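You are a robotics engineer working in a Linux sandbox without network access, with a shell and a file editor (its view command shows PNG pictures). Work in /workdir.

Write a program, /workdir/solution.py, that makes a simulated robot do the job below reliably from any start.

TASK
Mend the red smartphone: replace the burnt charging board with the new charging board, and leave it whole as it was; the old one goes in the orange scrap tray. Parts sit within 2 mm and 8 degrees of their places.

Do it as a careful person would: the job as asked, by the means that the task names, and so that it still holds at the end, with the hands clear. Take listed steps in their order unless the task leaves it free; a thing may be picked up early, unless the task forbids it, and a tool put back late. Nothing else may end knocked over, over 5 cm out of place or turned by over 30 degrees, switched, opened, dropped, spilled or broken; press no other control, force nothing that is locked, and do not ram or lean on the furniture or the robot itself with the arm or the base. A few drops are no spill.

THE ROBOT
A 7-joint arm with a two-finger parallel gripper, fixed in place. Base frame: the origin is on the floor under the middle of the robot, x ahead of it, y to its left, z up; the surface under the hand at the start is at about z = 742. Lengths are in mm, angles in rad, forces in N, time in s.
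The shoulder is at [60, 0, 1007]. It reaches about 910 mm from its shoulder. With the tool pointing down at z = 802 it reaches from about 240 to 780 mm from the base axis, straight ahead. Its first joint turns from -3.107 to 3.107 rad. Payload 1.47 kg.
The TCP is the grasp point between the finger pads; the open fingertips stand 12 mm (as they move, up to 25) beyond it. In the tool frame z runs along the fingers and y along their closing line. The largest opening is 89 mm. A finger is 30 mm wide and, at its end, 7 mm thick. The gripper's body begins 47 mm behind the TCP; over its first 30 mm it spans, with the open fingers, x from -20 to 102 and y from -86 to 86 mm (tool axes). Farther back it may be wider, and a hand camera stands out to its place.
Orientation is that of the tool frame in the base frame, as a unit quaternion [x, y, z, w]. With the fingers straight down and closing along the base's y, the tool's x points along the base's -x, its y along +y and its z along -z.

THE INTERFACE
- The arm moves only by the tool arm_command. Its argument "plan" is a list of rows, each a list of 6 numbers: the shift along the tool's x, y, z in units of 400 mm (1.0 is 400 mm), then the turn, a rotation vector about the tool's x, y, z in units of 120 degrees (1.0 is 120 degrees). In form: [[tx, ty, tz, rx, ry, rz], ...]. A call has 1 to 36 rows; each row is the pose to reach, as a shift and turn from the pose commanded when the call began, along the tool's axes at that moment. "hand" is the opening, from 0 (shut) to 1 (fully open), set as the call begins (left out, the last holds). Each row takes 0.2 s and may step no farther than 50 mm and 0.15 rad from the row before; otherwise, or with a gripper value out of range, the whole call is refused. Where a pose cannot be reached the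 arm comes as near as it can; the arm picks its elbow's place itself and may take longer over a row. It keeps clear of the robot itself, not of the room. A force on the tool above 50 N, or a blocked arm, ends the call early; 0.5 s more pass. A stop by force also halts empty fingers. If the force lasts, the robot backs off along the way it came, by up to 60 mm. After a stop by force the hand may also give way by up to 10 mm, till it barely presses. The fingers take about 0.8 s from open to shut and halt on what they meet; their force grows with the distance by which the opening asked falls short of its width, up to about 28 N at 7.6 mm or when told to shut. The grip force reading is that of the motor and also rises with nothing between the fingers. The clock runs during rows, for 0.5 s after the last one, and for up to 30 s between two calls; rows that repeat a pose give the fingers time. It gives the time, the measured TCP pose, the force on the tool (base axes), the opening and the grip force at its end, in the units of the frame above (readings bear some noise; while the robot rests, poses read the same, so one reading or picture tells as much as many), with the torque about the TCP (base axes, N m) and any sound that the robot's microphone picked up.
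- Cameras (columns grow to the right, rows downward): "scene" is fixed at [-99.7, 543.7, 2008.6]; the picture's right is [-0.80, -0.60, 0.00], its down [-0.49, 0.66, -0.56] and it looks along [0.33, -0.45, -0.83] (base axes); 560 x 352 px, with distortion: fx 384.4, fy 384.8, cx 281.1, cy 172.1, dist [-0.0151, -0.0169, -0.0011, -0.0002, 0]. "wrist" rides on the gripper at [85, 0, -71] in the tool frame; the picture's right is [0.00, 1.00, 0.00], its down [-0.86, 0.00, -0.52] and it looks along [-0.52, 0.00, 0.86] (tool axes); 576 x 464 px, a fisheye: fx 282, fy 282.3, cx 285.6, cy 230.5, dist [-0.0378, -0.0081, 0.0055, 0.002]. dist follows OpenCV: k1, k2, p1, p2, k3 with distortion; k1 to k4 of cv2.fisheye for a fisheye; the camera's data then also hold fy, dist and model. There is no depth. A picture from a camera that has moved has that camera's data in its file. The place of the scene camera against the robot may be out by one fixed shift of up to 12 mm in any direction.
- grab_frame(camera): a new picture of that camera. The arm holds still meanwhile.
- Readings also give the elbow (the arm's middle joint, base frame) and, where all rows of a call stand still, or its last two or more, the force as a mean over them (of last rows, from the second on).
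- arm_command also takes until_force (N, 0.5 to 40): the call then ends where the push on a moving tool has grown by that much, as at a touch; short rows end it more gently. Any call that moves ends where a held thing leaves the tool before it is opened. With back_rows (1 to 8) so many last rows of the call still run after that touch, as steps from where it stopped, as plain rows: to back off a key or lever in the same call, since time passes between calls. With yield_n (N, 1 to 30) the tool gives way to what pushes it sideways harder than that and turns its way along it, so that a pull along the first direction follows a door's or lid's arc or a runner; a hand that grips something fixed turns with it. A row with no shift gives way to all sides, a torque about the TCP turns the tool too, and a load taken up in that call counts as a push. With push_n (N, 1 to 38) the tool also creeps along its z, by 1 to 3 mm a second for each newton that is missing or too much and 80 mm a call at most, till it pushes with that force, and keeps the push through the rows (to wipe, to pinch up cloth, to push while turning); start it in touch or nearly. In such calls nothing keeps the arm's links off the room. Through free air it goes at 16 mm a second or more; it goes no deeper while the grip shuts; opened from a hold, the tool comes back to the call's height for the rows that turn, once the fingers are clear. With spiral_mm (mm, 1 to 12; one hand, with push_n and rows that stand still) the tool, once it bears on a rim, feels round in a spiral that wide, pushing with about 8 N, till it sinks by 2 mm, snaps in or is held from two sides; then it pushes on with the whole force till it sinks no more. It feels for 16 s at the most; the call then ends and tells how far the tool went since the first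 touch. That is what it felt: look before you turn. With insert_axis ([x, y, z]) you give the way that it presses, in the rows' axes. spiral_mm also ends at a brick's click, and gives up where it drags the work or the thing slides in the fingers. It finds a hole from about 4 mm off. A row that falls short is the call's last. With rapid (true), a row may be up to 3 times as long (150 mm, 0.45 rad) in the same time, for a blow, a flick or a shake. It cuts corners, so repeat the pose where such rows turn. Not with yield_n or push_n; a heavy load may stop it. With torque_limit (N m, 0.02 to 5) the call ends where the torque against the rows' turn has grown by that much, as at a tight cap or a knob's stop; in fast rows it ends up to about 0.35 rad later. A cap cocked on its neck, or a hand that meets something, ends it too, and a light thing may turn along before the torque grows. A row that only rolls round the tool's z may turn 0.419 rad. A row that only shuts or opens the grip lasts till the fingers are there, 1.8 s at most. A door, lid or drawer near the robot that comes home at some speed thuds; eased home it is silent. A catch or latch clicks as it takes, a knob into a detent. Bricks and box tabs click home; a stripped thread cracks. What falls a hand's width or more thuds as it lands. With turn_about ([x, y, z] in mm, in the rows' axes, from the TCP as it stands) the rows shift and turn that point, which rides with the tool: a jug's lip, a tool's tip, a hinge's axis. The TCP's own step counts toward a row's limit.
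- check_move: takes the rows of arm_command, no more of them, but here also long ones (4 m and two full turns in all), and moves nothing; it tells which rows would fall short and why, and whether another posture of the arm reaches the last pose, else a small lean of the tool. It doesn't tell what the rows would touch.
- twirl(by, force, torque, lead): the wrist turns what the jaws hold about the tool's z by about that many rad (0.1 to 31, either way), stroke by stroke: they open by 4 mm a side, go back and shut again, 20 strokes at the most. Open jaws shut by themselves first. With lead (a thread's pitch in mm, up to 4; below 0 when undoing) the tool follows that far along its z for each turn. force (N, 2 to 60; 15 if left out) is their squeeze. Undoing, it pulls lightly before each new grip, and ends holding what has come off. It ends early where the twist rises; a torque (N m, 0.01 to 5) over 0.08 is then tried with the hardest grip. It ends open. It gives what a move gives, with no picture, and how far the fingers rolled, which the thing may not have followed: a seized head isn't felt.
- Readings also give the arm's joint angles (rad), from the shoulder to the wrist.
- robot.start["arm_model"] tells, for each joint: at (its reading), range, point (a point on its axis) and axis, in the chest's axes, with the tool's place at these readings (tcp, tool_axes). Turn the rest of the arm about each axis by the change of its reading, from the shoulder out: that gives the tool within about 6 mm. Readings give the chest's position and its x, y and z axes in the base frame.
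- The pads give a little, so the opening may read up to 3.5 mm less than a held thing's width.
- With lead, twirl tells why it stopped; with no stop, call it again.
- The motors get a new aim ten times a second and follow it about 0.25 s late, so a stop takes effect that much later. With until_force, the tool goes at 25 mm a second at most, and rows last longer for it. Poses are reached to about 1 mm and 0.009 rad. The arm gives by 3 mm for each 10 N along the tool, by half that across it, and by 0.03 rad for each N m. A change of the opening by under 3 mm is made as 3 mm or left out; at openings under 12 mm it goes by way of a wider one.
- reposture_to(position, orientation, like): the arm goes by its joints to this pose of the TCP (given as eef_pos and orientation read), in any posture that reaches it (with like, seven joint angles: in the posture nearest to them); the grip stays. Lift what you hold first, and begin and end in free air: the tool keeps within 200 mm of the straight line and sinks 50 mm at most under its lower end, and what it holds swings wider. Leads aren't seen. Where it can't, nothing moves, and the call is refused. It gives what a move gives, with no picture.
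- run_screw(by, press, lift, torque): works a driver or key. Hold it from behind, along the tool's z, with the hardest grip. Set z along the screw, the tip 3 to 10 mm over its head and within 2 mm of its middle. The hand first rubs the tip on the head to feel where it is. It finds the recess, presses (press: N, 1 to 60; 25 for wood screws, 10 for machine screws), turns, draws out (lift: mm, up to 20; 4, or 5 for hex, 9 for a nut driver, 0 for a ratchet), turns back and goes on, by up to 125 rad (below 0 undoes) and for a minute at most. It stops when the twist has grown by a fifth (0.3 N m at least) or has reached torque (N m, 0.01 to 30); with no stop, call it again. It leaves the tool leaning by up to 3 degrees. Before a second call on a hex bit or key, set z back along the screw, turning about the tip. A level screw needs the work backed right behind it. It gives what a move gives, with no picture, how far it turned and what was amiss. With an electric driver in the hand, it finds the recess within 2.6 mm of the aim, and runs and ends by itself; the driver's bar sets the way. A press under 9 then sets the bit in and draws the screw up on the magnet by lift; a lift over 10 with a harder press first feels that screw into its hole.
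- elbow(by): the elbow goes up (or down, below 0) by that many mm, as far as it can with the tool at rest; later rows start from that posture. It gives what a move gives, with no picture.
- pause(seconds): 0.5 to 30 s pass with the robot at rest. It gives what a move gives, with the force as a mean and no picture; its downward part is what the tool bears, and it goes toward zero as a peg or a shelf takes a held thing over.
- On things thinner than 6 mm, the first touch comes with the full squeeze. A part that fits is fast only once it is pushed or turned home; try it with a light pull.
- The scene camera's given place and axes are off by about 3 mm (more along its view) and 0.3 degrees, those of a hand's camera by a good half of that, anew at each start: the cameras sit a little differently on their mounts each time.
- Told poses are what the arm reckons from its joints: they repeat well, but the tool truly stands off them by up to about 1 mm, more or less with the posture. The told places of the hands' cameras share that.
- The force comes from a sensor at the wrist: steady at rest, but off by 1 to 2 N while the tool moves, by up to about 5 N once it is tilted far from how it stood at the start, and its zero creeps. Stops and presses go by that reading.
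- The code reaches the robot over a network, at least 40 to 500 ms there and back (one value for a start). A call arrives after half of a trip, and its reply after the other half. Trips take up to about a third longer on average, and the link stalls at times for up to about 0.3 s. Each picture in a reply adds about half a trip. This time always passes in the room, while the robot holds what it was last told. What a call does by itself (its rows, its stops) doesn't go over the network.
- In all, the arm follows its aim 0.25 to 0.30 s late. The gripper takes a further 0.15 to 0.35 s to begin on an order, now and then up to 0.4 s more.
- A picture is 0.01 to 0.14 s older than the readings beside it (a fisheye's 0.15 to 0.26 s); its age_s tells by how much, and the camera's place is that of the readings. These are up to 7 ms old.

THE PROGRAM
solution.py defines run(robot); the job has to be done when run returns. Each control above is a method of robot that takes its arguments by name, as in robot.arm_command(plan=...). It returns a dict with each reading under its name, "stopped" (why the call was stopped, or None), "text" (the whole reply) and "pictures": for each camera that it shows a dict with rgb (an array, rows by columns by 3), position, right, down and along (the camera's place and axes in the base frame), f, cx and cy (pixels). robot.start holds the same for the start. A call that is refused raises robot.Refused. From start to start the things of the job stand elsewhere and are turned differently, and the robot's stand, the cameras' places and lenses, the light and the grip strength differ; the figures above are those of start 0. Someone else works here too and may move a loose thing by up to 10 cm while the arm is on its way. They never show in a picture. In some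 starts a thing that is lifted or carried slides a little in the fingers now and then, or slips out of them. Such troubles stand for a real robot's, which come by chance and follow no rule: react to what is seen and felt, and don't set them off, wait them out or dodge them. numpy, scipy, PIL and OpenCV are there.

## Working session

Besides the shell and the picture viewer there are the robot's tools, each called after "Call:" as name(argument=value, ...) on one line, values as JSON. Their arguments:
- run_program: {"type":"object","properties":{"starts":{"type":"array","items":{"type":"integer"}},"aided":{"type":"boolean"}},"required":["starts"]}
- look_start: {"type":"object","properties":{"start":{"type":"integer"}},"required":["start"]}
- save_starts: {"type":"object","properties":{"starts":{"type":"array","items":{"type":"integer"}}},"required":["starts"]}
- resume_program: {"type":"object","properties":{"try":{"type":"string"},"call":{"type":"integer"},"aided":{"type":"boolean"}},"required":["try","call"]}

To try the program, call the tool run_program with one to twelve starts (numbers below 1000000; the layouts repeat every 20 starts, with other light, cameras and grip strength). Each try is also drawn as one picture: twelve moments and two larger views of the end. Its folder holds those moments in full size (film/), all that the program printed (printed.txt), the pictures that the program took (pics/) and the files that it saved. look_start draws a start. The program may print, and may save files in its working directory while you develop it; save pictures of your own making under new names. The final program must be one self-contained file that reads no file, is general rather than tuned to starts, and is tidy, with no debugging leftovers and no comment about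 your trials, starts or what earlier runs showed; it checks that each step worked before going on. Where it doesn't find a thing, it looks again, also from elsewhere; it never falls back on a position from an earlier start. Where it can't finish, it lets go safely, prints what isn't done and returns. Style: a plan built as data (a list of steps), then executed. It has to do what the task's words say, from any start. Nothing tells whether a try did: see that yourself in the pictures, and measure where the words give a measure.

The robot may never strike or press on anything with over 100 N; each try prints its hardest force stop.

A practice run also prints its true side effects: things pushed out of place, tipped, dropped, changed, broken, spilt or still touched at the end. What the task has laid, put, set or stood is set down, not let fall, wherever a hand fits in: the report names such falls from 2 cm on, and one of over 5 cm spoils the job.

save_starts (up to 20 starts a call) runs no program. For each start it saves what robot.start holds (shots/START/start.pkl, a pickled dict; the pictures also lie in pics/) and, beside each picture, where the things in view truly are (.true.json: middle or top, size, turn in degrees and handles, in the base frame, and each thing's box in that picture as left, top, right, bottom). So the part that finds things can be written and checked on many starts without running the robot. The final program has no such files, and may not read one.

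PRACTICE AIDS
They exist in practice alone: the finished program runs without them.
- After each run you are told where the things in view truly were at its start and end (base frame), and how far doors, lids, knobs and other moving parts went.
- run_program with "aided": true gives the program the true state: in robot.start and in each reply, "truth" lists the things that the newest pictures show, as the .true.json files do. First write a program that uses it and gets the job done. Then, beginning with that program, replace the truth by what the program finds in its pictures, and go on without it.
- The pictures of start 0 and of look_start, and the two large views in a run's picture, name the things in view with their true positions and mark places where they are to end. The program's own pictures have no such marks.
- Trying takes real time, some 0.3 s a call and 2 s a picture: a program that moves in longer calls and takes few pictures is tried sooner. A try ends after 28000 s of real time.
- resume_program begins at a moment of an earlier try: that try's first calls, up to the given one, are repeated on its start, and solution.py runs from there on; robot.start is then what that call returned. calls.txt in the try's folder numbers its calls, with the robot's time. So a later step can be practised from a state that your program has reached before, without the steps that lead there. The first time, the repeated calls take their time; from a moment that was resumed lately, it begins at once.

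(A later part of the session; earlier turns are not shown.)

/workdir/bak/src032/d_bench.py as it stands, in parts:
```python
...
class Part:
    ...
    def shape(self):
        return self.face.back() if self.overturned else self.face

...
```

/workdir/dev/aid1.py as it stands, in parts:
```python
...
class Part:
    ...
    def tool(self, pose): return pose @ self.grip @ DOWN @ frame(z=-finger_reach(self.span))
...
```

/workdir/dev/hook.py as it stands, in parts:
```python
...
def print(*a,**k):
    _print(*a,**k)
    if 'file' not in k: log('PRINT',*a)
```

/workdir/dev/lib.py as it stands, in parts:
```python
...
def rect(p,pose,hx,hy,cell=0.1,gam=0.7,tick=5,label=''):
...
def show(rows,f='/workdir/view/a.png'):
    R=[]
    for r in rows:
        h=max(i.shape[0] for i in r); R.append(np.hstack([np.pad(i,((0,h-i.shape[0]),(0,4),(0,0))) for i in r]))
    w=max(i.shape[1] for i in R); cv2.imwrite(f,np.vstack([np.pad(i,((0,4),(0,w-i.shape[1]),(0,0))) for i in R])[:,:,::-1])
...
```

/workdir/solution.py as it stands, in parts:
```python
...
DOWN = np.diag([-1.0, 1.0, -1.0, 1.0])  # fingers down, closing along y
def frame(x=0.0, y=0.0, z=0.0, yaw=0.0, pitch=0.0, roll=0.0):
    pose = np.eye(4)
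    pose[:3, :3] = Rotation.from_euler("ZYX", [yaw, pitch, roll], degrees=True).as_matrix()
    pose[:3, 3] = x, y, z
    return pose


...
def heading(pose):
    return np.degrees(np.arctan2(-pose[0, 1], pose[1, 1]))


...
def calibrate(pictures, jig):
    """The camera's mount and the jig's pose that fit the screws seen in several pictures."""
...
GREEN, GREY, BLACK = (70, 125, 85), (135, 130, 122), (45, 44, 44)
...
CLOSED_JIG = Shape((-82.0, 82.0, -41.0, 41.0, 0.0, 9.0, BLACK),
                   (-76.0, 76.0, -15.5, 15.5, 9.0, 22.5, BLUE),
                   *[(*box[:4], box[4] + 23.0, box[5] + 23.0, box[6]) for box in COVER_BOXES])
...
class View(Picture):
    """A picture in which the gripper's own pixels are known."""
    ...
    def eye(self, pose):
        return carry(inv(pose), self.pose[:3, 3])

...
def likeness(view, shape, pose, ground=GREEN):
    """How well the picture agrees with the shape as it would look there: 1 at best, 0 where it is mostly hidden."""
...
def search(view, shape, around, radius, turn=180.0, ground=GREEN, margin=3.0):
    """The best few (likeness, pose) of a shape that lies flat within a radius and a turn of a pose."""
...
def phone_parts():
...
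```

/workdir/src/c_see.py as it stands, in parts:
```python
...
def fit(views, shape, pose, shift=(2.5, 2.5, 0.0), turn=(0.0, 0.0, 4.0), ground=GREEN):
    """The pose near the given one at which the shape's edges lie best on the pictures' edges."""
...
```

```bash
cd /workdir/dev && cat > t_final2.py <<'EOF'
exec(open('lib.py').read())
import json
from multiprocessing import Pool
cv2.setNumThreads(1)
M=np.eye(4); M[:3,:3]=Rotation.from_matrix(np.column_stack([[0,1,0],[-.857,0,-.515],[-.515,0,.857]])).as_matrix(); M[:3,3]=85,0,-71
def load(run):
    vs=[]
    for f in sorted(glob.glob(run+'/pics/*_wrist.png'),key=lambda f:int(f.split('/')[-1].split('_')[0]))[1:]:
        d=json.load(open(f[:-3]+'json')); d['rgb']=cv2.imread(f)[:,:,::-1]
        c=frame(*d['position']); c[:3,:3]=Rotation.from_matrix(np.column_stack([d['right'],d['down'],d['along']])).as_matrix()
        v=View(d,c@inv(M),M,89); v.name=f.split('/')[-1][:-10]; vs.append(v)
    return vs
if __name__=='__main__':
    for run in sys.argv[1:]:
        vs=load(run)
        print(run,len(vs))
        s,jig=search(vs[0],CLOSED_JIG,frame(520,370,742),130,10,margin=10)[0]; print(s,jig[:3,3])
        jig=frame(round((jig[0,3]-20)/50)*50+20,round(jig[1,3]/50)*50,742)
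        mount,jig=calibrate(vs[2:8],jig); print(jig[:3,3])
        P=phone_parts()
        for v in vs:
            v.mount=mount
            l=inv(jig)@v.tool
            print(v.name,np.round(l[:3,3]),round(heading(v.tool@DOWN)),[round(float(likeness(v,P[n].shape,jig@P[n].seat,GREY)),2) for n in ('burnt board','new board','speaker','battery','bottom cover','battery cover')])
EOF
python3 t_final2.py /workdir/runs/044_start439; sed -n 1033,1112p ../solution.py
```

```text
/workdir/runs/044_start439 103
0.8951882719993591 [562.5 350.  742. ]
[568.06 349.72 742.  ]
004 [-129.  -10.  270.] 0 [-0.0, 0.03, 0.0, -0.05, 0.04, 0.7]
006 [-56.   0. 191.] -10 [-0.01, 0.03, -0.01, -0.03, 0.09, 0.65]
015 [-73.   0.  67.] 0 [0.08, 0.08, 0.11, -0.08, 0.18, 0.72]
017 [-13.  -0. 106.] 0 [0.0, 0.02, 0.02, 0.02, 0.05, 0.74]
020 [-54.   0.  68.] -90 [0.01, 0.03, 0.06, 0.02, 0.08, 0.72]
022 [-14. -19. 107.] -90 [0.02, -0.01, 0.01, 0.07, -0.01, 0.8]
025 [-34.   1. 106.] 180 [-0.01, 0.03, 0.01, 0.02, -0.05, 0.55]
029 [-54.   0.  64.] 0 [0.02, 0.03, 0.02, -0.07, 0.12, 0.74]
031 [-40.  20. 224.] -10 [-0.01, 0.04, -0.02, -0.05, 0.05, 0.59]
034 [  54. -154.   74.] 0 [0.0, 0.0, 0.0, 0.45, 0.0, 0.77]
036 [  18. -189.   74.] -90 [0.0, 0.0, 0.0, 0.0, 0.0, 0.0]
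039 [ 24. 104.  73.] 0 [-0.0, -0.01, 0.02, 0.01, 0.14, 0.81]
041 [29. 97. 73.] -90 [-0.02, -0.05, 0.03, 0.24, 0.09, 0.73]
044 [ 24. 103.  74.] 0 [0.0, -0.0, 0.01, 0.03, 0.17, 0.81]
046 [29. 97. 73.] -90 [-0.04, -0.07, 0.03, 0.22, 0.04, 0.74]
049 [-160. -169.   73.] 0 [0.0, 0.0, 0.0, 0.0, 0.0, 0.0]
051 [-195. -203.   73.] -90 [0.0, 0.0, 0.0, 0.0, 0.0, 0.0]
054 [-160. -168.   73.] 0 [0.0, 0.0, 0.0, 0.0, 0.0, 0.0]
056 [-196. -203.   73.] -90 [0.0, 0.0, 0.0, 0.0, 0.0, 0.0]
059 [ -20. -140.  178.] -90 [-0.0, 0.04, 0.01, 0.01, 0.07, 0.68]
062 [  51. -150.   73.] 0 [0.0, 0.0, 0.0, 0.39, 0.0, 0.8]
064 [  16. -186.   73.] -90 [0.0, 0.0, 0.0, 0.0, 0.0, 0.0]
067 [-61.  -0. 179.] -20 [-0.0, 0.01, 0.01, -0.03, 0.04, 0.66]
070 [ 24. 103.  74.] 0 [0.01, 0.01, 0.03, 0.06, 0.17, 0.79]
072 [30. 97. 74.] -90 [-0.05, -0.06, 0.03, 0.24, 0.08, 0.73]
075 [ 25. 104.  74.] 0 [-0.0, -0.01, 0.0, 0.03, 0.15, 0.81]
077 [30. 96. 73.] -90 [-0.04, -0.06, 0.03, 0.21, 0.05, 0.73]
080 [-160. -169.   73.] 0 [0.0, 0.0, 0.0, 0.0, 0.0, 0.0]
082 [-195. -204.   74.] -90 [0.0, 0.0, 0.0, 0.0, 0.0, 0.0]
085 [-40.  70. 179.] -90 [0.0, 0.02, -0.0, -0.07, 0.13, 0.78]
088 [ 12. 118.  74.] 0 [0.01, -0.01, 0.03, 0.05, 0.1, 0.8]
090 [ 21. 106.  75.] -90 [0.05, 0.09, 0.04, 0.17, 0.15, 0.74]
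093 [ 12. 118.  74.] 0 [0.01, 0.0, 0.02, 0.05, 0.1, 0.8]
095 [ 21. 106.  74.] -90 [0.05, 0.09, 0.04, 0.19, 0.15, 0.73]
098 [112. -26.  73.] 0 [0.0, 0.0, 0.0, -0.03, 0.0, 0.69]
100 [103. -27.  73.] -90 [0.0, 0.01, 0.03, 0.08, 0.05, 0.77]
102 [ 14.  29. 179.] -20 [0.01, 0.02, -0.02, 0.01, 0.06, 0.56]
105 [  52. -153.   74.] 0 [0.0, 0.0, 0.0, 0.43, 0.0, 0.75]
107 [  17. -188.   73.] -90 [0.0, 0.0, 0.0, 0.0, 0.0, 0.0]
109 [ 24. 103.  74.] 0 [0.0, -0.02, 0.02, 0.04, 0.16, 0.81]
112 [28. 97. 73.] -90 [-0.03, -0.05, 0.05, 0.2, 0.05, 0.74]
114 [ 12. 117.  74.] 0 [-0.01, -0.01, 0.03, 0.07, 0.12, 0.81]
116 [ 18. 109.  74.] -90 [0.07, 0.14, 0.04, 0.16, 0.15, 0.74]
119 [ 12. 116.  74.] 0 [-0.0, -0.01, 0.04, 0.08, 0.15, 0.81]
121 [ 18. 110.  73.] -90 [0.05, 0.09, 0.04, 0.08, 0.09, 0.72]
123 [ -90. -111.  179.] -45 [-0.02, 0.02, -0.0, -0.02, 0.14, 0.66]
125 [  54. -150.   73.] 0 [0.0, 0.0, 0.0, 0.38, 0.0, 0.79]
128 [  18. -185.   74.] -90 [0.0, 0.0, 0.0, 0.0, 0.0, 0.0]
130 [-41.  20. 224.] -10 [0.0, 0.05, -0.0, -0.05, 0.02, 0.59]
132 [-82.  50.  73.] 0 [-0.0, 0.04, 0.01, -0.04, 0.1, 0.76]
134 [-40.  20. 224.] -10 [-0.01, 0.04, -0.01, -0.05, 0.06, 0.6]
142 [-78. -98.  62.] 0 [0.0, 0.0, 0.0, 0.0, 0.0, 0.0]
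152 [-68. -99.  62.] 0 [0.2, 0.07, 0.0, 0.0, 0.0, 0.0]
154 [-40.  20. 224.] -10 [-0.08, 0.03, -0.14, 0.31, 0.52, -0.05]
165 [-14.  70.  62.] -90 [0.07, 0.1, 0.58, 0.52, -0.07, 0.02]
176 [-14.  59.  63.] -90 [0.15, 0.1, 0.71, 0.52, -0.04, 0.04]
178 [-39.  20. 223.] -10 [0.24, 0.06, 0.51, 0.58, -0.21, 0.01]
185 [ 98. -94.  62.] 0 [0.0, 0.0, 0.0, -0.03, 0.0, 0.16]
196 [104. -94.  62.] 0 [0.0, 0.0, 0.0, 0.0, 0.0, 0.17]
198 [-41.  20. 223.] -10 [0.41, 0.09, 0.51, -0.12, -0.12, -0.01]
210 [ 18. -71.  63.] -90 [0.7, 0.21, 0.11, 0.01, 0.0, -0.07]
221 [ 18. -84.  63.] -90 [0.63, 0.23, 0.12, 0.04, -0.0, -0.07]
223 [-40.  19. 224.] -10 [0.5, 0.21, 0.03, -0.11, 0.07, -0.04]
231 [-82.  50.  62.] 0 [0.24, -0.14, 0.0, 0.04, -0.03, 0.0]
243 [-82.  50.  73.] 0 [0.11, -0.11, -0.22, 0.01, -0.01, 0.08]
245 [-123.   46.   63.] -26 [0.05, -0.03, -0.07, -0.03, 0.06, 0.0]
247 [-39.  20. 223.] -10 [0.13, 0.09, 0.02, -0.02, 0.15, -0.05]
249 [-39.  20. 223.] -10 [0.14, 0.09, 0.03, -0.01, 0.11, -0.06]
251 [  53. -153.   73.] 0 [0.0, 0.0, 0.0, -0.18, 0.0, 0.22]
254 [  18. -188.   74.] -90 [0.0, 0.0, 0.0, 0.0, 0.0, 0.0]
256 [ 50. -88.  73.] 0 [0.01, -0.05, 0.05, -0.04, -0.02, 0.19]
258 [  15. -124.   73.] -90 [0.05, -0.03, 0.09, 0.0, 0.15, -0.03]
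260 [  45. -145.   74.] 0 [0.0, 0.0, 0.06, -0.03, 0.0, 0.22]
262 [   9. -179.   73.] -90 [0.0, 0.0, 0.0, 0.0, 0.0, 0.0]
272 [-172.  -52.   63.] -2 [0.1, 0.17, -0.0, 0.0, -0.01, 0.0]
282 [-168.  -50.   62.] 0 [0.09, 0.28, -0.07, 0.0, 0.01, 0.0]
286 [-168.  -50.   62.] -1 [0.09, 0.32, -0.07, 0.0, 0.05, 0.0]
298 [-49.  -0.  55.] 0 [0.07, 0.22, 0.42, -0.07, -0.01, 0.01]
307 [-39.  -0.  63.] 0 [0.58, 0.84, -0.03, -0.03, 0.18, 0.08]
309 [-40.  20. 224.] -10 [0.45, 0.76, -0.06, -0.02, 0.16, -0.08]
312 [ 17. -84.  63.] -89 [0.58, 0.77, 0.17, 0.09, 0.1, -0.12]
326 [ 18. -84.  62.] -90 [0.57, 0.78, 0.17, 0.12, 0.1, -0.11]
328 [-40.  20. 223.] -10 [0.45, 0.76, -0.05, -0.03, 0.15, -0.08]
331 [  79. -147.   73.] -6 [0.0, 0.0, 0.0, 0.0, 0.0, 0.17]
333 [  53. -194.   73.] -90 [0.0, 0.0, 0.0, 0.0, 0.0, 0.0]
335 [-39.  -0.  62.] 2 [0.58, 0.86, -0.05, -0.02, 0.19, 0.08]
348 [-51.  -4.  59.] -90 [0.3, 0.39, 0.26, -0.12, -0.04, 0.09]
359 [-51. -17.  63.] -90 [0.3, 0.3, 0.76, -0.06, -0.05, 0.14]
361 [-40.  20. 223.] -10 [0.14, 0.32, 0.57, -0.05, 0.01, -0.04]
363 [104. -94.  62.] 0 [0.0, 0.0, 0.0, 0.04, 0.0, 0.17]
377 [-8. -1. 56.] 0 [0.23, 0.33, 0.65, 0.22, -0.07, 0.11]
385 [-2. -0. 62.] 0 [0.13, 0.25, 0.66, 0.66, -0.11, 0.1]
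387 [-41.  20. 223.] -10 [0.05, 0.23, 0.53, 0.57, -0.12, -0.0]
389 [-14.  60.  62.] -89 [0.16, 0.32, 0.79, 0.52, 0.01, 0.12]
405 [-47.  -0.  54.] 0 [0.19, 0.17, 0.52, 0.19, 0.02, 0.05]
416 [-37.  -1.  62.] 0 [0.2, 0.23, -0.02, 0.2, 0.5, 0.11]
419 [-40.  20. 224.] -10 [-0.05, 0.06, -0.14, 0.29, 0.53, -0.04]
421 [-68. -98.  62.] 0 [0.2, 0.11, 0.0, 0.0, 0.0, 0.0]
433 [-0. -0. 53.] 0 [-0.09, 0.02, -0.09, 0.1, 0.08, 0.18]
449 [10. -0. 63.] 0 [0.01, 0.03, -0.0, 0.1, -0.08, 0.75]
451 [-40.  20. 224.] -10 [0.0, 0.06, -0.03, -0.04, 0.04, 0.6]
453 [-82.  50.  74.] 0 [0.01, 0.07, -0.02, -0.03, -0.01, 0.73]
456 [-123.   47.   63.] -26 [0.07, 0.09, 0.11, -0.0, 0.12, 0.0]
    def take_stock(self):
        """Keeps a new picture of the whole mat for each part that it shows where it was left."""
        view = self.look_over()
        for part in self.parts.values():
            if part.seated or likeness(view, part.shape, part.pose, self.ground_at(part.pose)) > 0.5:
                part.before = view

    def at_seat(self, part, shift, turn):
        miss = offset(self.jig @ part.seat, part.pose)
        return norm(miss[:3]) < shift and norm(miss[3:]) < np.radians(turn)

    def confirm(self, part):
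        """Looks whether the part lies flat, face up, about where it was left; gives its pose or None."""
        shape, pose = part.shape, part.pose
        tool = self.either_way(raised(pose @ part.grip @ DOWN, 22))
        view = self.look_at(pose, 0.0 if tool is None else heading(tool), beyond=10, height=0)
        ground = self.ground_at(pose)
        found = fit([view], shape, search(view, shape, pose, 8, 10, ground)[0][1], ground=ground)
        face, back = (likeness(view, shape, found @ shape.middle @ turn @ inv(shape.middle), ground)
                      for turn in HALF_TURNS[::2])
        likely = face > (0.4 if ground == GREY else 0.62) and (ground in (GREY, ORANGE) or face > back)
        return found if likely and norm(offset(pose, found)[:3]) < 5 else None

    def examine(self, part, guess, change):
        """Looks at a place from two sides; gives how far it is to be trusted that the part is there, and its pose."""
        ground = self.ground_at(guess)
        views = [self.look_at(guess, yaw) for yaw in (0, -90)]
        pose, merit, looks, news = locate(views, change, part.shape, guess, self.relief(part, -2.0), ground)
        # A plain back looks like many things, so its looks count only where the part is known to have been.
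        known = lean(pose) < 45 or (part.pose is not None and within(pose, part.pose, 8))
        is_another = any(norm(offset(other.pose, pose)[:3]) < 4 for other in self.lying(part))
        trust = merit + 0.3 * looks if (news > 0.12 or (known and looks > 0.6)) and not is_another else 0.0
        return trust, fit(views, part.shape, pose, ground=ground) if lean(pose) < 1 else pose

    def sightings(self, part, view):
        """Some (likeness, pose) at which a picture seems to show the part's face: on or off the mat, or in the tray."""
        found = search(view, part.shape, self.jig, 260)
        around, radius = (self.jig, 290) if part.pose is None else (level(part.pose, self.mat), 130)
        for ground in (BROWN, TABLE) if part.pose is not None or found[0][0] < 0.65 else ():
            found += [(score, pose) for score, pose in search(view, part.shape, around, radius, ground=ground)
                      if self.ground_at(pose) not in (GREEN, GREY, ORANGE)]
        if self.tray is not None:
            found += search(view, part.shape, raised(self.tray, TRAY_FLOOR), 50, ground=ORANGE)
        return [(score, pose) for score, pose in found
                if score > 0.45 and not any(within(pose, other.pose, other.shape.half) for other in self.lying(part))]

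    def seek(self, part):
        """The pose of a part that is not as it was left; the mat is looked over from one place after another."""
        change = None
        for view in self.overviews():
            guesses = self.sightings(part, view)
            if change is None:
                part.before = part.before or view
                change = part.before, view
                guesses += turned_up(change, part.shape, self.jig, self.relief(part, 4.0))
            if part.pose is not None:
                guesses = [(score - 0.001 * norm(offset(pose, part.pose)[:3]), pose) for score, pose in guesses]
                guesses += [(0.3, part.pose)] * (view is change[1])
            seen = []
            for score, guess in sorted(guesses, key=lambda item: -item[0])[:5]:
                if score > 0.05 and not any(within(guess, pose, 6) or trust > 0.95 for trust, pose in seen):
                    seen.append(self.examine(part, guess, change))
            trust, pose = max(seen, key=lambda item: item[0], default=(0.0, None))
            if trust > 0.5:
                return pose
        raise Lost(f"the {part.name} is nowhere to be seen")

    def find(self, part):
        """Brings the pose of a part up to date."""
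        pose = self.confirm(part) if part.pose is not None and lean(part.pose) < 1 else None
        part.pose = self.seek(part) if pose is None else pose
        part.seated = self.at_seat(part, 3.0 if part.snaps else 1.8, 5)


# ---------------------------------------------------------------- taking hold

LEAST_HOLD = 2.3  # the rounded fingertips squeeze out what they overlap by less than this


@dataclass
```

```bash
cd /workdir/dev && cat > t_final3.py <<'EOF'
exec(open('t_final2.py').read().split("if __name__")[0])
def one(run):
    vs=load(run)
    s,jig=search(vs[0],CLOSED_JIG,frame(520,370,742),130,10,margin=10)[0]
    jig=frame(round((jig[0,3]-20)/50)*50+20,round(jig[1,3]/50)*50,742)
    mount,jig=calibrate(vs[2:8],jig)
    for v in vs: v.mount=mount
    P=phone_parts(); out=[]; tiles=[]
    loc=[(inv(jig)@v.tool)[:3,3] for v in vs]
    over=[i for i,l in enumerate(loc) if l[2]>215 and abs(l[0]+40)<8 and abs(l[1]-20)<8]
    for name,(x,y) in (('new board',(-39,0)),('speaker',(-51,-17)),('battery',(-2,0)),('bottom cover',(-37,0))):
        p=P[name]; seat=jig@p.seat
        c=[i for i,l in enumerate(loc) if i>8 and abs(l[0]-x)<6 and abs(l[1]-y)<6 and 60<l[2]<66 and likeness(vs[i],p.shape,seat,GREY)>(.66 if name=='new board' else .4)]
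        if not c: out.append(None); tiles.append(np.zeros((201,189,3),np.uint8)); continue
        v=vs[c[-1]]; o=off(seat,fit([v],p.shape,seat,ground=GREY))
        out.append((round(float(norm(o[:2])),1),round(float(abs(o[5])),1),round(float(likeness(v,p.shape,seat,GREY)),2)))
        tiles.append(rect(v,jig@frame(-38,0,27),30,32,.32,tick=500,label=run[-3:] if name=='new board' else ''))
    h=min(t.shape[0] for t in tiles)
    return run[-3:],out,np.hstack([t[:h] for t in tiles]),over[:3],len(vs)
R=Pool(2).map(one,sorted(glob.glob('/workdir/runs/04[34]_*')),1)
for r in R: print(r[0],r[1],r[3],r[4])
show([[r[2] for r in R[i:i+2]] for i in range(0,12,2)],'/workdir/view/inner1.png')
show([[r[2] for r in R[i:i+2]] for i in range(12,24,2)],'/workdir/view/inner2.png')
EOF
time python3 t_final3.py
```

```text
236 [(0.6, 0.5, 0.8), (0.6, 2.2, 0.79), (0.3, 0.7, 0.71), (0.6, 0.1, 0.5)] [8, 11, 13] 53
400 [(0.3, 1.2, 0.88), (0.3, 0.7, 0.79), (0.2, 0.4, 0.72), (0.4, 0.4, 0.55)] [8, 13, 15] 54
401 [(0.3, 2.4, 0.81), (0.7, 1.4, 0.74), (0.4, 0.3, 0.71), (0.5, 0.2, 0.54)] [8, 13, 15] 57
402 [(0.3, 0.9, 0.78), (0.3, 0.2, 0.81), (0.3, 0.2, 0.66), (0.2, 0.0, 0.53)] [8, 11, 13] 60
403 [(0.5, 2.5, 0.81), (1.4, 0.2, 0.77), (0.1, 0.2, 0.68), (0.1, 0.8, 0.52)] [8, 13, 15] 65
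404 [(0.4, 1.3, 0.83), (0.8, 0.9, 0.71), (0.7, 0.2, 0.71), (0.6, 0.2, 0.52)] [8, 13, 15] 54
405 [(0.3, 1.6, 0.82), (0.5, 0.1, 0.82), (0.3, 0.0, 0.69), (0.2, 0.4, 0.57)] [8, 11, 13] 57
406 [(0.2, 2.0, 0.83), (0.5, 0.6, 0.77), (0.3, 0.0, 0.73), (0.0, 0.2, 0.54)] [8, 13, 15] 54
407 [(0.4, 1.5, 0.79), (0.5, 0.8, 0.73), (0.3, 0.4, 0.73), (0.5, 0.1, 0.52)] [8, 11, 13] 59
408 [(0.4, 0.6, 0.83), (0.8, 1.3, 0.71), (0.3, 0.7, 0.67), (0.3, 0.3, 0.55)] [8, 13, 15] 54
409 [(0.5, 0.5, 0.81), (0.5, 0.7, 0.77), (0.2, 0.7, 0.66), (0.4, 0.0, 0.44)] [8, 15, 17] 56
410 [(0.1, 1.2, 0.85), (0.9, 0.4, 0.62), (0.4, 0.7, 0.65), (0.2, 0.5, 0.49)] [8, 13, 15] 59
411 [(0.4, 0.5, 0.83), (0.8, 0.1, 0.74), (0.4, 0.8, 0.68), (0.5, 0.4, 0.55)] [8, 11, 13] 60
412 [(0.6, 1.8, 0.79), (0.4, 0.1, 0.78), (0.3, 0.3, 0.74), (0.1, 0.5, 0.59)] [8, 13, 15] 54
413 [(0.3, 0.6, 0.84), (0.6, 0.7, 0.7), (0.0, 0.3, 0.66), (0.3, 0.2, 0.53)] [8, 13, 15] 61
414 [(0.6, 0.4, 0.81), (0.6, 0.3, 0.71), (0.2, 0.4, 0.69), (0.3, 0.5, 0.53)] [8, 11, 13] 77
415 [(0.4, 1.6, 0.81), (0.5, 0.2, 0.79), (0.8, 0.3, 0.72), (0.1, 1.0, 0.55)] [8, 13, 15] 58
416 [(0.3, 0.5, 0.82), (0.7, 0.0, 0.75), None, (0.4, 0.1, 0.52)] [8, 13, 15] 54
417 [(0.4, 1.5, 0.83), (0.5, 0.5, 0.75), (0.2, 0.3, 0.69), (0.4, 0.0, 0.54)] [8, 11, 13] 76
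418 [(0.1, 1.4, 0.86), (0.3, 0.3, 0.79), (0.6, 0.6, 0.69), (1.0, 0.1, 0.47)] [8, 13, 15] 54
419 [(0.3, 0.2, 0.82), (0.5, 0.1, 0.79), (0.6, 0.5, 0.63), (0.2, 0.0, 0.49)] [8, 20, 22] 80
425 [(0.3, 0.4, 0.83), (0.4, 0.1, 0.78), (0.4, 0.5, 0.71), (0.2, 0.8, 0.58)] [8, 15, 17] 56
431 [(0.1, 1.0, 0.85), (0.8, 0.2, 0.69), (0.7, 1.1, 0.67), (0.4, 0.4, 0.55)] [8, 11, 13] 55
439 [(0.3, 0.5, 0.86), (0.2, 0.3, 0.76), (1.0, 0.1, 0.66), (0.2, 0.4, 0.5)] [8, 48, 50] 103
real	0m27.924s
user	0m48.693s
sys	0m5.123s
```

View /workdir/view/inner1.png

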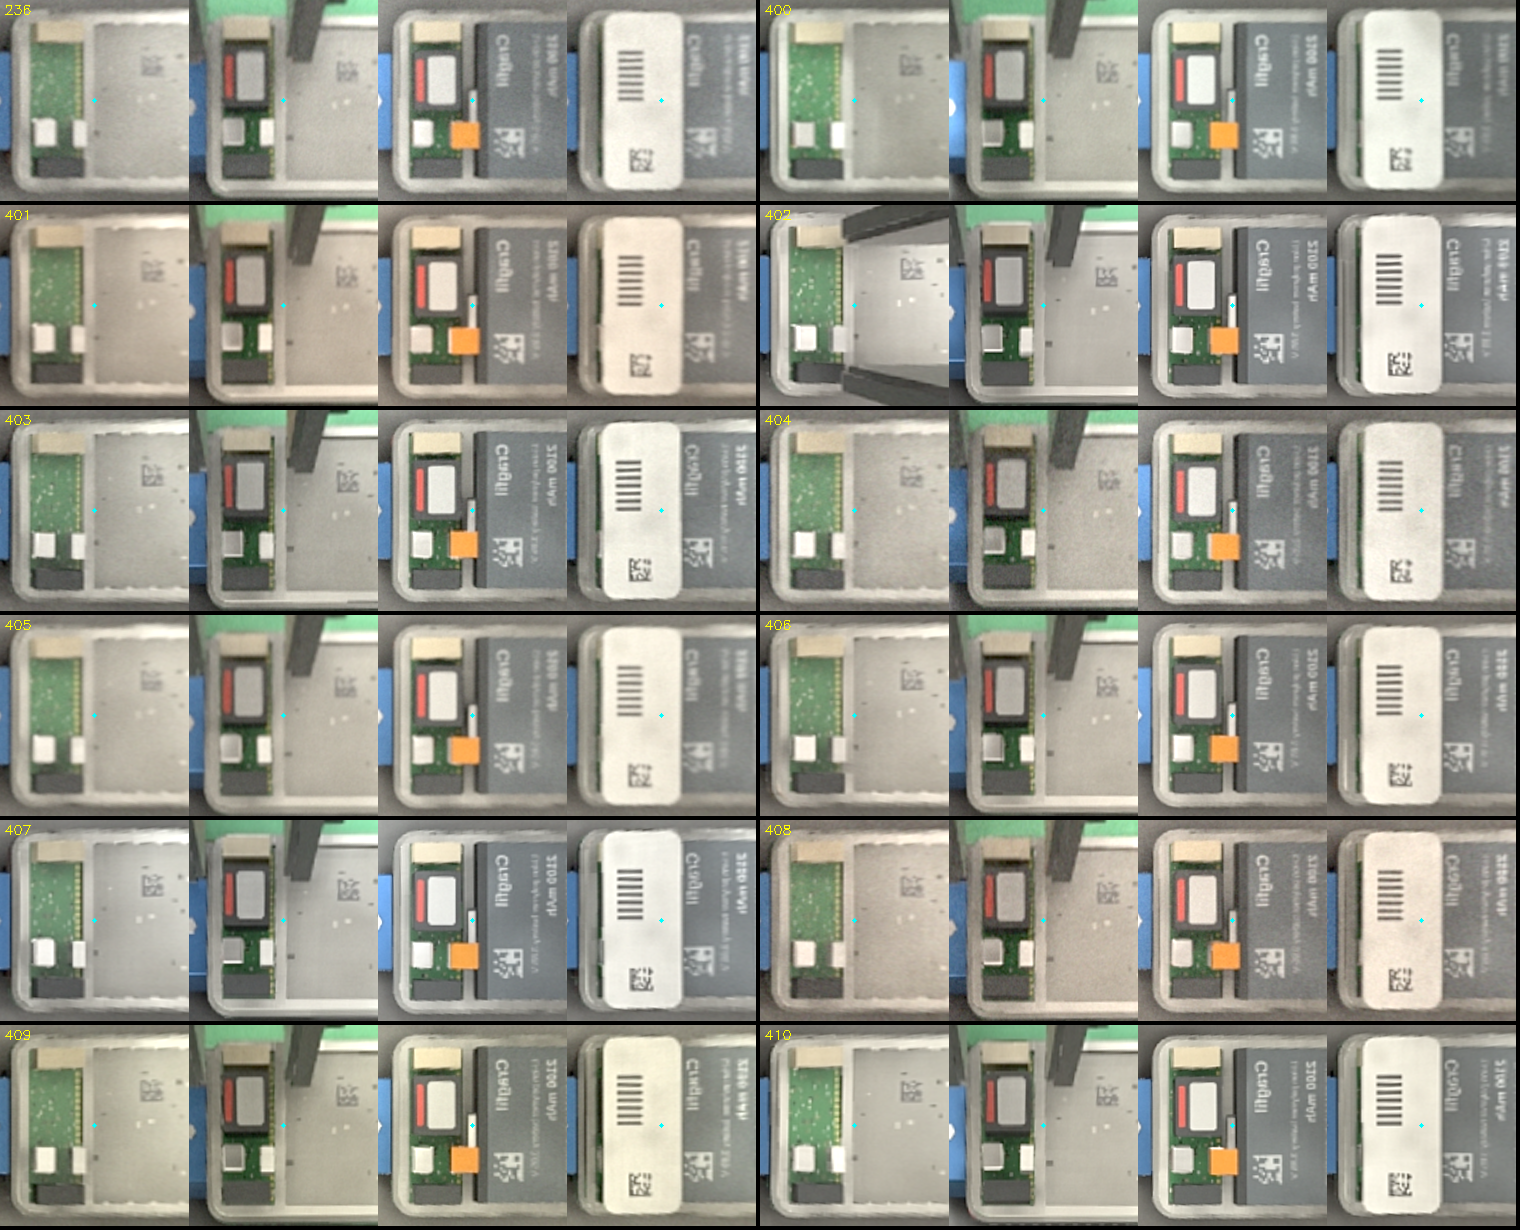

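View /workdir/view/inner2.png

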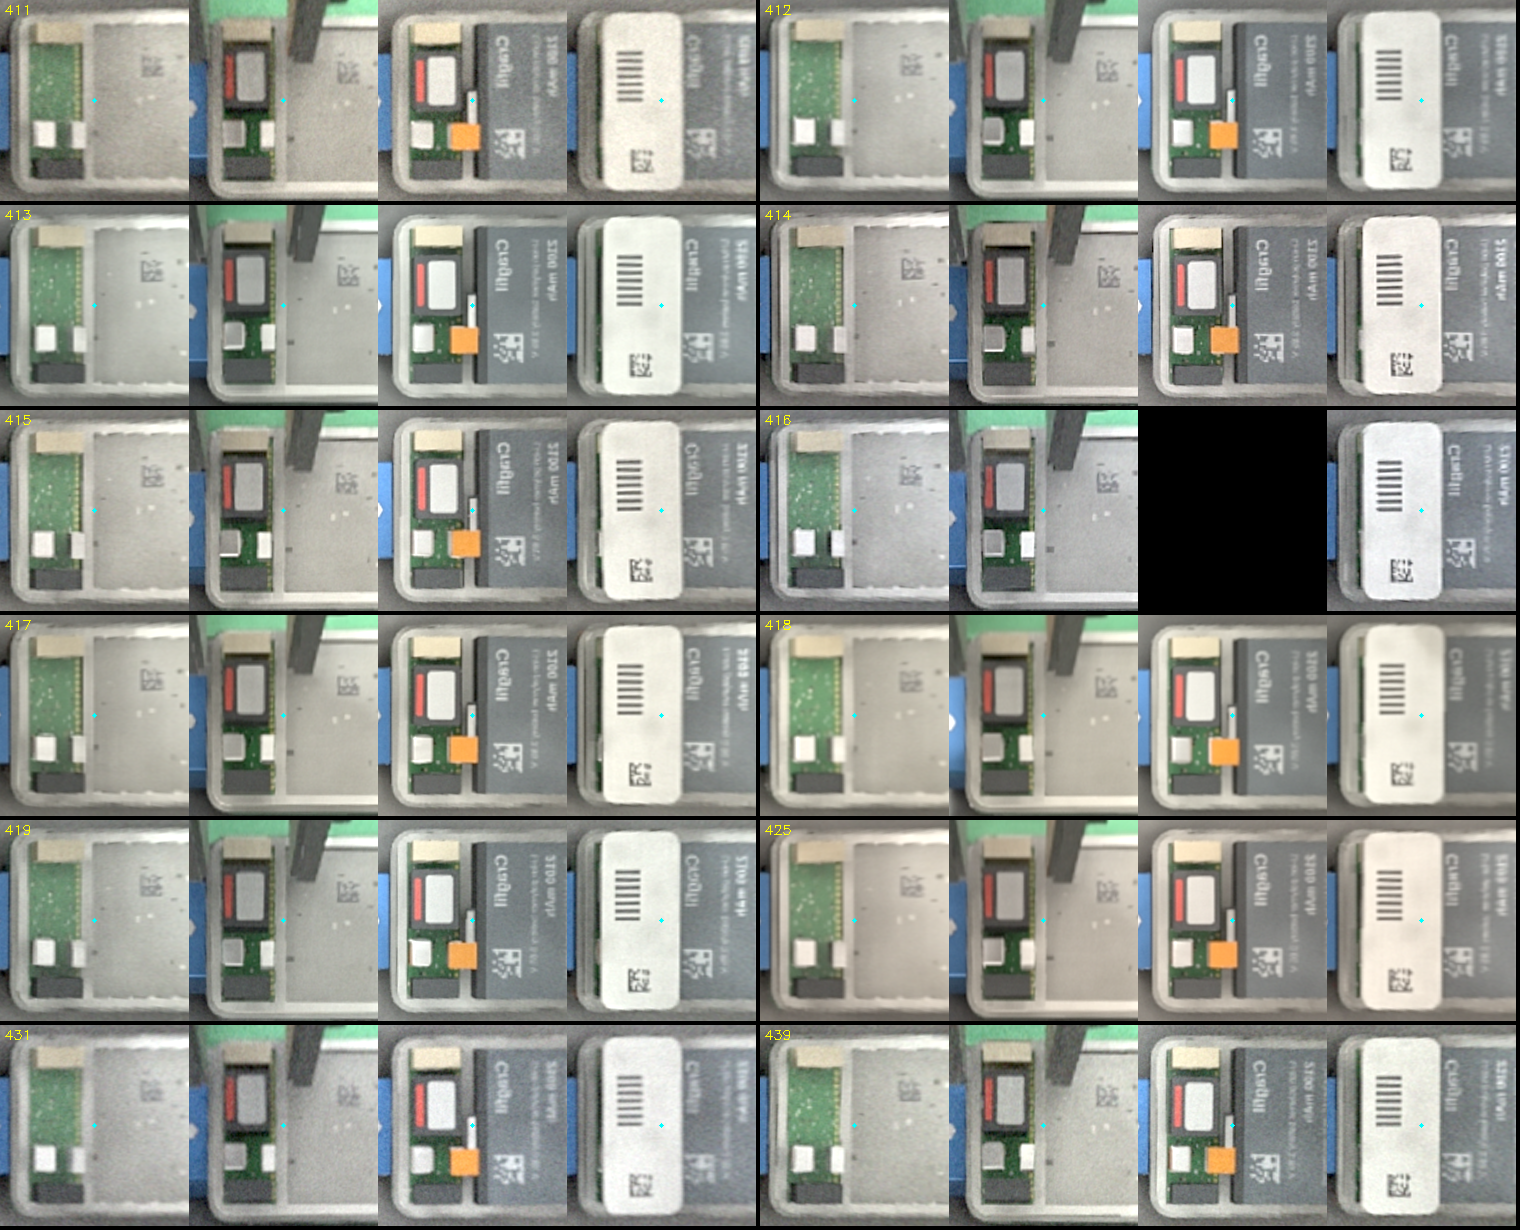

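```bash
cd /workdir && sed -n 505,760p solution.py
```

```text
        inside = norm(pixels - [self.data["cx"], self.data["cy"]], axis=-1) < 0.98 * self.data["f"]
        inside &= (pixels[..., 1] > 2) & (pixels[..., 1] < self.data["cy"] + 0.55 * self.data["f"])
        return inside & ~self.fingers.cast(self.eye(self.tips), carry(inv(self.tips), points))[0]


def hues(rgb):
    """Brightness and two hues; the hues weigh more, since shade and sheen leave them alone."""
    return np.float32(rgb) @ np.float32([[0.2, 1, 0], [0.2, -1, -1], [0.2, 0, 1]])


def tones(rgb):
    """The same on a scale on which exposure and colour cast are mere offsets."""
    return hues(np.log(np.float32(rgb) + 12))


def likeness(view, shape, pose, ground=GREEN):
    """How well the picture agrees with the shape as it would look there: 1 at best, 0 where it is mostly hidden."""
    cell = max(0.5, shape.half.max() / 50)
    local = grid(frame(z=shape.height), *(shape.half + 3), cell)
    points = carry(pose, local)
    hit, colour = shape.cast(view.eye(pose), local)
    near = cv2.distanceTransform(np.uint8(~hit), cv2.DIST_L2, 3) * cell < 2.5
    shown = view.shows(points) & near
    if shown.sum() < 0.45 * near.sum():
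        return 0.0
    expected = cv2.GaussianBlur(np.where(hit[..., None], colour, ground), (0, 0), 1)
    a, b = (tone - tone.mean(axis=0) for tone in (tones(expected)[shown], tones(view.sample(view.rgb, points))[shown]))
    return float(2 * (a * b).sum() / (a * a + b * b).sum())


def likeness_map(image, template):
    """The same measure for each place of a template in an image."""
    height, width = template.shape[:2]
    spread = (cv2.blur(image ** 2, (width, height)) - cv2.blur(image, (width, height)) ** 2).sum(axis=2)
    spread = spread[height // 2:-(height // 2), width // 2:-(width // 2)] + template.var(axis=(0, 1)).sum()
    return 2 * cv2.matchTemplate(image, template, cv2.TM_CCOEFF) / (width * height * spread)


def search(view, shape, around, radius, turn=180.0, ground=GREEN, margin=3.0):
    """The best few (likeness, pose) of a shape that lies flat within a radius and a turn of a pose."""
    cell = float(np.clip(shape.half.max() / 30, 0.6, 2.5))
    local = grid(frame(z=shape.height), *(shape.half + margin), cell)
    template = tones(cv2.GaussianBlur(shape.paint(FAR_ABOVE, local, ground), (0, 0), 1))
    reach = radius + norm(shape.half + margin)
    points = grid(around @ frame(z=shape.height), reach, reach, cell)
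    image = tones(view.sample(view.rgb, points))
    hidden = cv2.resize(np.float32(~view.shows(points[::3, ::3])), image.shape[1::-1])
    image = np.dstack([image, hidden])
    middle = np.array(image.shape[:2]) // 2
    found = []
    for yaw in np.arange(-turn, turn + 1e-6, 5.0):
        warp = cv2.getRotationMatrix2D(middle.tolist(), yaw, 1.0)
        turned = cv2.warpAffine(image, warp, image.shape[1::-1], borderMode=cv2.BORDER_REPLICATE)
        scores = likeness_map(np.ascontiguousarray(turned[..., :3]), template)
        rows, columns = np.ogrid[:scores.shape[0], :scores.shape[1]]
        x, y = (columns - scores.shape[1] // 2) * cell, (rows - scores.shape[0] // 2) * cell
        covered = cv2.blur(turned[..., 3], template.shape[1::-1])
        top, left = np.array(template.shape[:2]) // 2
        scores[(np.hypot(x, y) > radius) | (covered[top:-top, left:-left] > 0.3)] = 0
        row, column = np.unravel_index(scores.argmax(), scores.shape)
        found.append((float(scores[row, column]), around @ frame(yaw=yaw) @ frame(x[0, column], y[row, 0])))
    best = []
    for score, pose in sorted(found, key=lambda item: -item[0]):
        if all(np.any(abs(offset(other, pose)) > [8, 8, 8, 1, 1, 0.6]) for _, other in best):
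            best.append((score, pose))
    return best[:3]


def edge_scores(view, shape, pose, steps, width, ground):
    """How strongly the picture shows the shape's edges, for each of some small steps from a pose."""
    points, ways = shape.outlines()
    eye = view.eye(pose)
    across = np.cross(ways, points - eye)
    across /= norm(across, axis=1, keepdims=True)
    contrast = hues(shape.paint(eye, points + 0.2 * across, ground) - shape.paint(eye, points - 0.2 * across, ground))
    strength = norm(contrast, axis=1)
    use = (strength > 18) & view.shows(carry(pose, points + across)) & view.shows(carry(pose, points - across))
    if not use.any():
        return np.zeros(len(steps))
    points, across, contrast = points[use], across[use], contrast[use] / np.maximum(strength[use, None], 45)
    pixels = view.project(carry(pose, points))
    probe = view.project(carry(pose, points + width * across)) - pixels
    probe *= np.maximum(1.0, 0.9 / norm(probe, axis=1, keepdims=True))
    slopes = np.array([view.project(carry(pose @ twist(1e-3 * axis), points)) - pixels for axis in np.eye(6)]) / 1e-3
    moved = pixels + np.tensordot(steps, slopes, 1)
    ahead, behind = (cv2.remap(view.hues, np.float32(moved + sign * probe), None, cv2.INTER_CUBIC) for sign in (1, -1))
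    return np.einsum("spc,pc->s", ahead - behind, contrast)


def fit(views, shape, pose, shift=(2.5, 2.5, 0.0), turn=(0.0, 0.0, 4.0), ground=GREEN):
    """The pose near the given one at which the shape's edges lie best on the pictures' edges."""
    random = np.random.default_rng(0)
    spread = np.r_[shift, np.radians(turn)]
    for _ in range(11):
        steps = random.uniform(-1, 1, (400, 6)) * spread
        width = min(0.3 * spread[:3].max(), 1.5)
        scores = sum(edge_scores(view, shape, pose, steps, width, ground) for view in views)
        pose = pose @ twist(steps[np.argsort(scores)[-4:]].mean(axis=0))
        spread = spread * 0.65
    return pose


# ---------------------------------------------------------------- things that lie anyhow

HALF_TURNS = np.array([frame(), frame(yaw=180), frame(pitch=180), frame(roll=180)])
LIES = np.array([frame(), frame(pitch=90), frame(roll=90)])  # on a face, or on either kind of edge
CUBE = np.array(list(product([-1, *np.linspace(-0.85, 0.85, 7), 1], repeat=3)))  # a lattice through a box


class Clues:
    """What speaks for a shape in a picture, whatever it lies on: edges along its body's, and its colours within."""

    def __init__(self, view, shape, place, reach):
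        self.cell, self.eye = max(0.5, reach / 250), view.pose[:3, 3]
        self.points = grid(frame(*place[:3, 3]), reach, reach, self.cell)
        self.shown = cv2.resize(np.float32(view.shows(self.points[::3, ::3])), self.points.shape[:2])
        self.image = cv2.GaussianBlur(tones(view.sample(view.rgb, self.points)), (0, 0), 1)
        down, right = np.gradient(self.image, axis=(0, 1))
        strongest = cv2.dilate((right ** 2 + down ** 2).sum(axis=2), np.ones((5, 5))) + 0.03 ** 2
        # An edge is a complex number of twice its angle; faint ones count almost as much as strong ones.
        edges = ((down - 1j * right) ** 2).sum(axis=2) * self.shown / strongest
        self.edges = np.float32(np.dstack([edges.real, edges.imag]))

        size, outer = shape.high[0] - shape.low[0], abs(CUBE) == 1
        body, normals = shape.low[0] + size * (CUBE + 1) / 2, CUBE * outer
        body[:, 2] += (shape.relief(body, 0.7) - shape.high[0, 2]) * (CUBE[:, 2] + 1) / 2
        on_face, on_edge = outer.sum(axis=1) == 1, outer.sum(axis=1) == 2
        self.areas = normals[on_face] * size[2] / size / 49
        # Each point has the colour of the box that it lies on, or else that of the body.
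        near = np.all((body[on_face, None] > shape.low - 0.7) & (body[on_face, None] < shape.high + 0.7), axis=-1)
        near[self.areas[:, 2] < 0, 1:] = False
        self.tones = tones(shape.colours[(near * np.arange(len(shape.colours))).max(axis=1)])
        self.body_tone = tones(shape.colours[0])
        self.skin, self.rims = (carry(inv(shape.middle), body[which]) for which in (on_face, on_edge))
        self.ways, self.sides = ~outer[on_edge] * size / 7, normals[on_edge]

    def _pixels(self, poses, points):
        rays, corner = carry(poses, points) - self.eye, self.points[0, 0] - self.eye
        return np.float32((rays[..., :2] * (corner[2] / rays[..., 2:]) - corner[:2]) / self.cell)

    def _match(self, pixels, expected):
        miss = cv2.remap(self.image, pixels, None, cv2.INTER_LINEAR) - expected
        return np.exp(-miss ** 2 @ np.float32([1.5, 8, 8]))

    def skin_tones(self, pose):
        return cv2.remap(self.image, self._pixels(pose[None], self.skin), None, cv2.INTER_LINEAR)[0]

    def weigh(self, poses, blur):
        """The merit of each pose of the shape's middle: up to 1 for the outline and 0.6 for the colours."""
        sight = (inv(poses) @ np.r_[self.eye, 1])[:, :3]
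        sight /= norm(sight, axis=1, keepdims=True)
        skin, rims, onward, outside = (self._pixels(poses, points) for points in (
            self.skin, self.rims, self.rims + self.ways, self.rims + (2 + blur) * self.sides))
        ways = (onward - rims) @ np.complex64([1, 1j]) + 1e-6
        in_outline = abs(sight @ self.sides.T) < abs(sight) @ abs(self.sides.T) - 1e-9
        edges = cv2.GaussianBlur(self.edges, (0, 0), blur / self.cell) * float(np.hypot(1, blur / self.cell))
        edges = cv2.remap(edges, rims, None, cv2.INTER_LINEAR) @ np.complex64([1, 1j])
        outline = np.clip((edges * ways.conj() / ways).real, 0, 1) - 0.4 * self._match(outside, self.body_tone)
        outline = np.average(outline, axis=1, weights=abs(ways) * in_outline)
        facing = np.maximum(sight @ self.areas.T, 0) * cv2.remap(self.shown, skin, None, cv2.INTER_LINEAR) + 1e-9
        colours, size = np.average(self._match(skin, self.tones), axis=1, weights=facing), facing.sum(axis=1)
        return outline * np.minimum(1.4 * colours, 1) * np.minimum(0.3 + 1.4 * size, 1) + (colours - 0.4) * size


def novelty(change, poses, blur):
    """How much more the clues from after a change speak for each pose than those from before."""
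    before, after = change
    return after.weigh(poses, blur) - np.maximum(before.weigh(poses, max(blur, 2.5)), 0)


def breed(judge, poses, shape, free, rounds, size):
    """Keeps the best of many poses and varies them in the free directions, less and less; gives the best of all."""
    random = np.random.default_rng(0)
    half = np.r_[shape.half, shape.height / 2]
    scale = free / np.r_[1, 1, 1, np.maximum(np.sqrt(half @ half - half ** 2), 8) / 1.3]
    for step in np.geomspace(3.5, 0.25, rounds) * np.sqrt(half.max() / 25):
        best = poses[np.argsort(-judge(poses, max(0.8 * step, 0.5)))[:int(size * max(0.07 * step, 0.025))]]
        poses = np.resize(best, (size, 4, 4)) @ twist(step * scale * random.normal(size=(size, 6))
                                                      * (random.random((size, 6)) < 0.6))
        poses[::6] = poses[::6] @ random.choice(HALF_TURNS, len(poses[::6]))
        poses = np.vstack([poses, best])
    return best[0]


def scatter(places, lie, tilt):
    """Poses at the places, turned at random and tilted by about that many rad from a way of lying."""
    random = np.random.default_rng(0)
    tilts = random.normal(size=places.shape) * [tilt, tilt, 0]
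    return twist(np.c_[places, tilts]) @ twist(random.random((len(places), 1)) * [0, 0, 0, 0, 0, 2 * np.pi]) @ lie


def turned_up(pictures, shape, place, floor_at):
    """Some (novelty, pose) at which the later of two pictures of the mat seems to show a shape anew."""
    random = np.random.default_rng(0)
    before, after = change = [Clues(view, shape, place, 260) for view in pictures]
    difference = norm(after.image - before.image, axis=2) * after.shown
    points = after.points[difference > 0.06 + 2 * np.median(difference)]
    if len(points) < 20:
        return []
    points = random.choice(points, 10000)
    rays = points - after.eye
    points += rays * ((floor_at(points) + 4 - points[:, 2]) / rays[:, 2])[:, None]
    poses = scatter(points, random.choice(LIES, len(points), p=[0.7, 0.15, 0.15]), 0.1)
    judge = partial(novelty, change)
    merits, found = judge(poses, 0.6 * np.sqrt(shape.half.max())), []
    while len(found) < 8 and len(poses):
        near = norm(poses[:, :2, 3] - poses[merits.argmax(), :2, 3], axis=1) < shape.half.max() + 5
        found.append(breed(judge, poses[near][np.argsort(-merits[near])[:100]], shape, [1, 1, 0, 1, 1, 1], 8, 150))
        poses, merits = poses[~near], merits[~near]
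    return list(zip(judge(np.array(found), 1.0), found))


def locate(views, pictures, shape, place, floor_at, ground):
    """Finds a shape near a place, be it flat on a floor, leaning, overturned or on edge.

    Gives its pose, its merit and likeness in the close views, and its novelty in two pictures from before and after.
    """
    random = np.random.default_rng(0)
    *close, before, after = [Clues(view, shape, place, 1.5 * norm(shape.half) + 30) for view in (*views, *pictures)]
    half, spread = np.r_[shape.half, shape.height / 2], 3 + 0.3 * shape.half.max()

    def judge(poses, blur):
        seen = np.mean([clues.weigh(poses, blur) for clues in close], axis=0)
        body = carry(poses, close[0].rims[::3])
        gap = (body[..., 2] - floor_at(body)).min(axis=1)
        unsound = np.minimum(abs(gap - np.clip(gap, -1, 8)), 10)  # it would be sunk in, or afloat
        astray = np.maximum(norm(poses[:, :2, 3] - place[:2, 3], axis=1) / (1.8 * spread) - 1, 0)
        return seen + 0.4 * np.clip(novelty((before, after), poses, blur), -0.5, 0.5) - 0.05 * unsound - 0.3 * astray

    found = []
    for lie, tilt in zip([*LIES, frame(), frame()], (0, 0, 0, 0.25, 0.9)):
        poses, loose = scatter(random.normal(place[:3, 3], spread, (2000, 3)), lie, tilt), tilt > 0
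        poses[:, 2, 3] = floor_at(poses[:, :3, 3]) + abs(poses[:, 2, :3]) @ half
        poses[:, 2, 3] += 20 * loose * random.random(len(poses)) ** 3
        found.append(breed(judge, poses, shape, [1, 1, loose, loose, loose, 1], 16, 500))
    merits = judge(np.array(found), 0.5)

    def right_way_round(middle, pivot):
        turns = middle @ pivot @ HALF_TURNS @ inv(pivot)
        poses = turns @ inv(shape.middle)
        looks = np.array([np.mean([likeness(view, shape, pose, ground) for view in views]) for pose in poses])
        best = np.argmax(looks + judge(turns, 0.5))
        return poses[best], looks[best]

    in_body = frame(z=(shape.low[0, 2] + shape.high[0, 2] - shape.height) / 2)
    flat, loose = right_way_round(found[0], frame()), right_way_round(found[1 + merits[1:].argmax()], in_body)
    gain = merits[1:].max() - merits[0] + 2 * max(loose[1] - flat[1], -0.03)
    alike = norm(offset(flat[0], loose[0])[:3]) < 4 and norm(offset(flat[0], loose[0])[3:]) < 0.1
    pose, looks = loose if gain > 0.07 + 2 / half.max() and not alike else flat  # things mostly lie flat
    middle = pose @ shape.middle
    changed = np.mean(norm(after.skin_tones(middle) - before.skin_tones(middle), axis=1) > 0.15)
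    news = max(novelty((before, after), middle[None], 1.0)[0], changed * (merits.max() - 0.45))
    return pose, merits.max(), looks, news


# ---------------------------------------------------------------- the things of the job
```

```bash
cd /workdir/dev && cat > t_416.py <<'EOF'
exec(open('t_final2.py').read().split("if __name__")[0])
vs=load('/workdir/runs/044_start416')
s,jig=search(vs[0],CLOSED_JIG,frame(520,370,742),130,10,margin=10)[0]
jig=frame(round((jig[0,3]-20)/50)*50+20,round(jig[1,3]/50)*50,742)
mount,jig=calibrate(vs[2:8],jig); p=phone_parts()['battery']
for v in vs[-12:]:
    v.mount=mount; seat=jig@p.seat
    print(v.name,np.round((inv(jig)@v.tool)[:3,3]),round(float(likeness(v,p.shape,seat,GREY)),2),off(seat,fit([v],p.shape,seat,ground=GREY)))
im=[cv2.imread(f'/workdir/runs/044_start439/pics/{n}_wrist.png')[:,:,::-1] for n in ('031','034','036','125','128','251')]
show([im[:3],im[3:]])
EOF
python3 t_416.py; ls -d ../runs/*start*{19,39,59,79,99} 2>/dev/null
```

```text
256 [-1. -0. 66.] 0.61 [ 0.67  0.04  0.    0.    0.   -0.47]
259 [-40.  20. 227.] 0.63 [-0.85 -0.45  0.    0.    0.   -0.35]
261 [-34.  64.  66.] 0.47 [-0.23 -2.12  0.    0.    0.   -0.86]
274 [-47.  -0.  58.] 0.21 [ 0.09 -0.44  0.    0.    0.    1.28]
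285 [-37.  -1.  65.] 0.19 [-0.44 -0.25  0.    0.    0.    0.26]
287 [-40.  20. 226.] 0.34 [-1.25 -0.62  0.    0.    0.    0.95]
290 [-142. -116.   66.] 0.0 [ 2.99 -0.4   0.    0.    0.    0.54]
303 [-0.  0. 57.] -0.06 [ 0.41 -3.44  0.    0.    0.    3.3 ]
318 [10. -0. 65.] 0.11 [-0.67  3.42  0.    0.    0.    1.18]
321 [-40.  20. 227.] -0.03 [ 0.36 -1.17  0.    0.    0.   -0.47]
323 [-87.  32.  76.] -0.02 [-0.6   3.25  0.    0.    0.   -0.41]
325 [-127.   35.   66.] 0.02 [ 1.91 -2.55  0.    0.    0.   -1.48]
../runs/018_start19
../runs/020_start19
../runs/024_start19
../runs/025_start19
../runs/026_start19
../runs/035_start59
../runs/036_start139
../runs/038_start219
../runs/044_start419
../runs/044_start439
```

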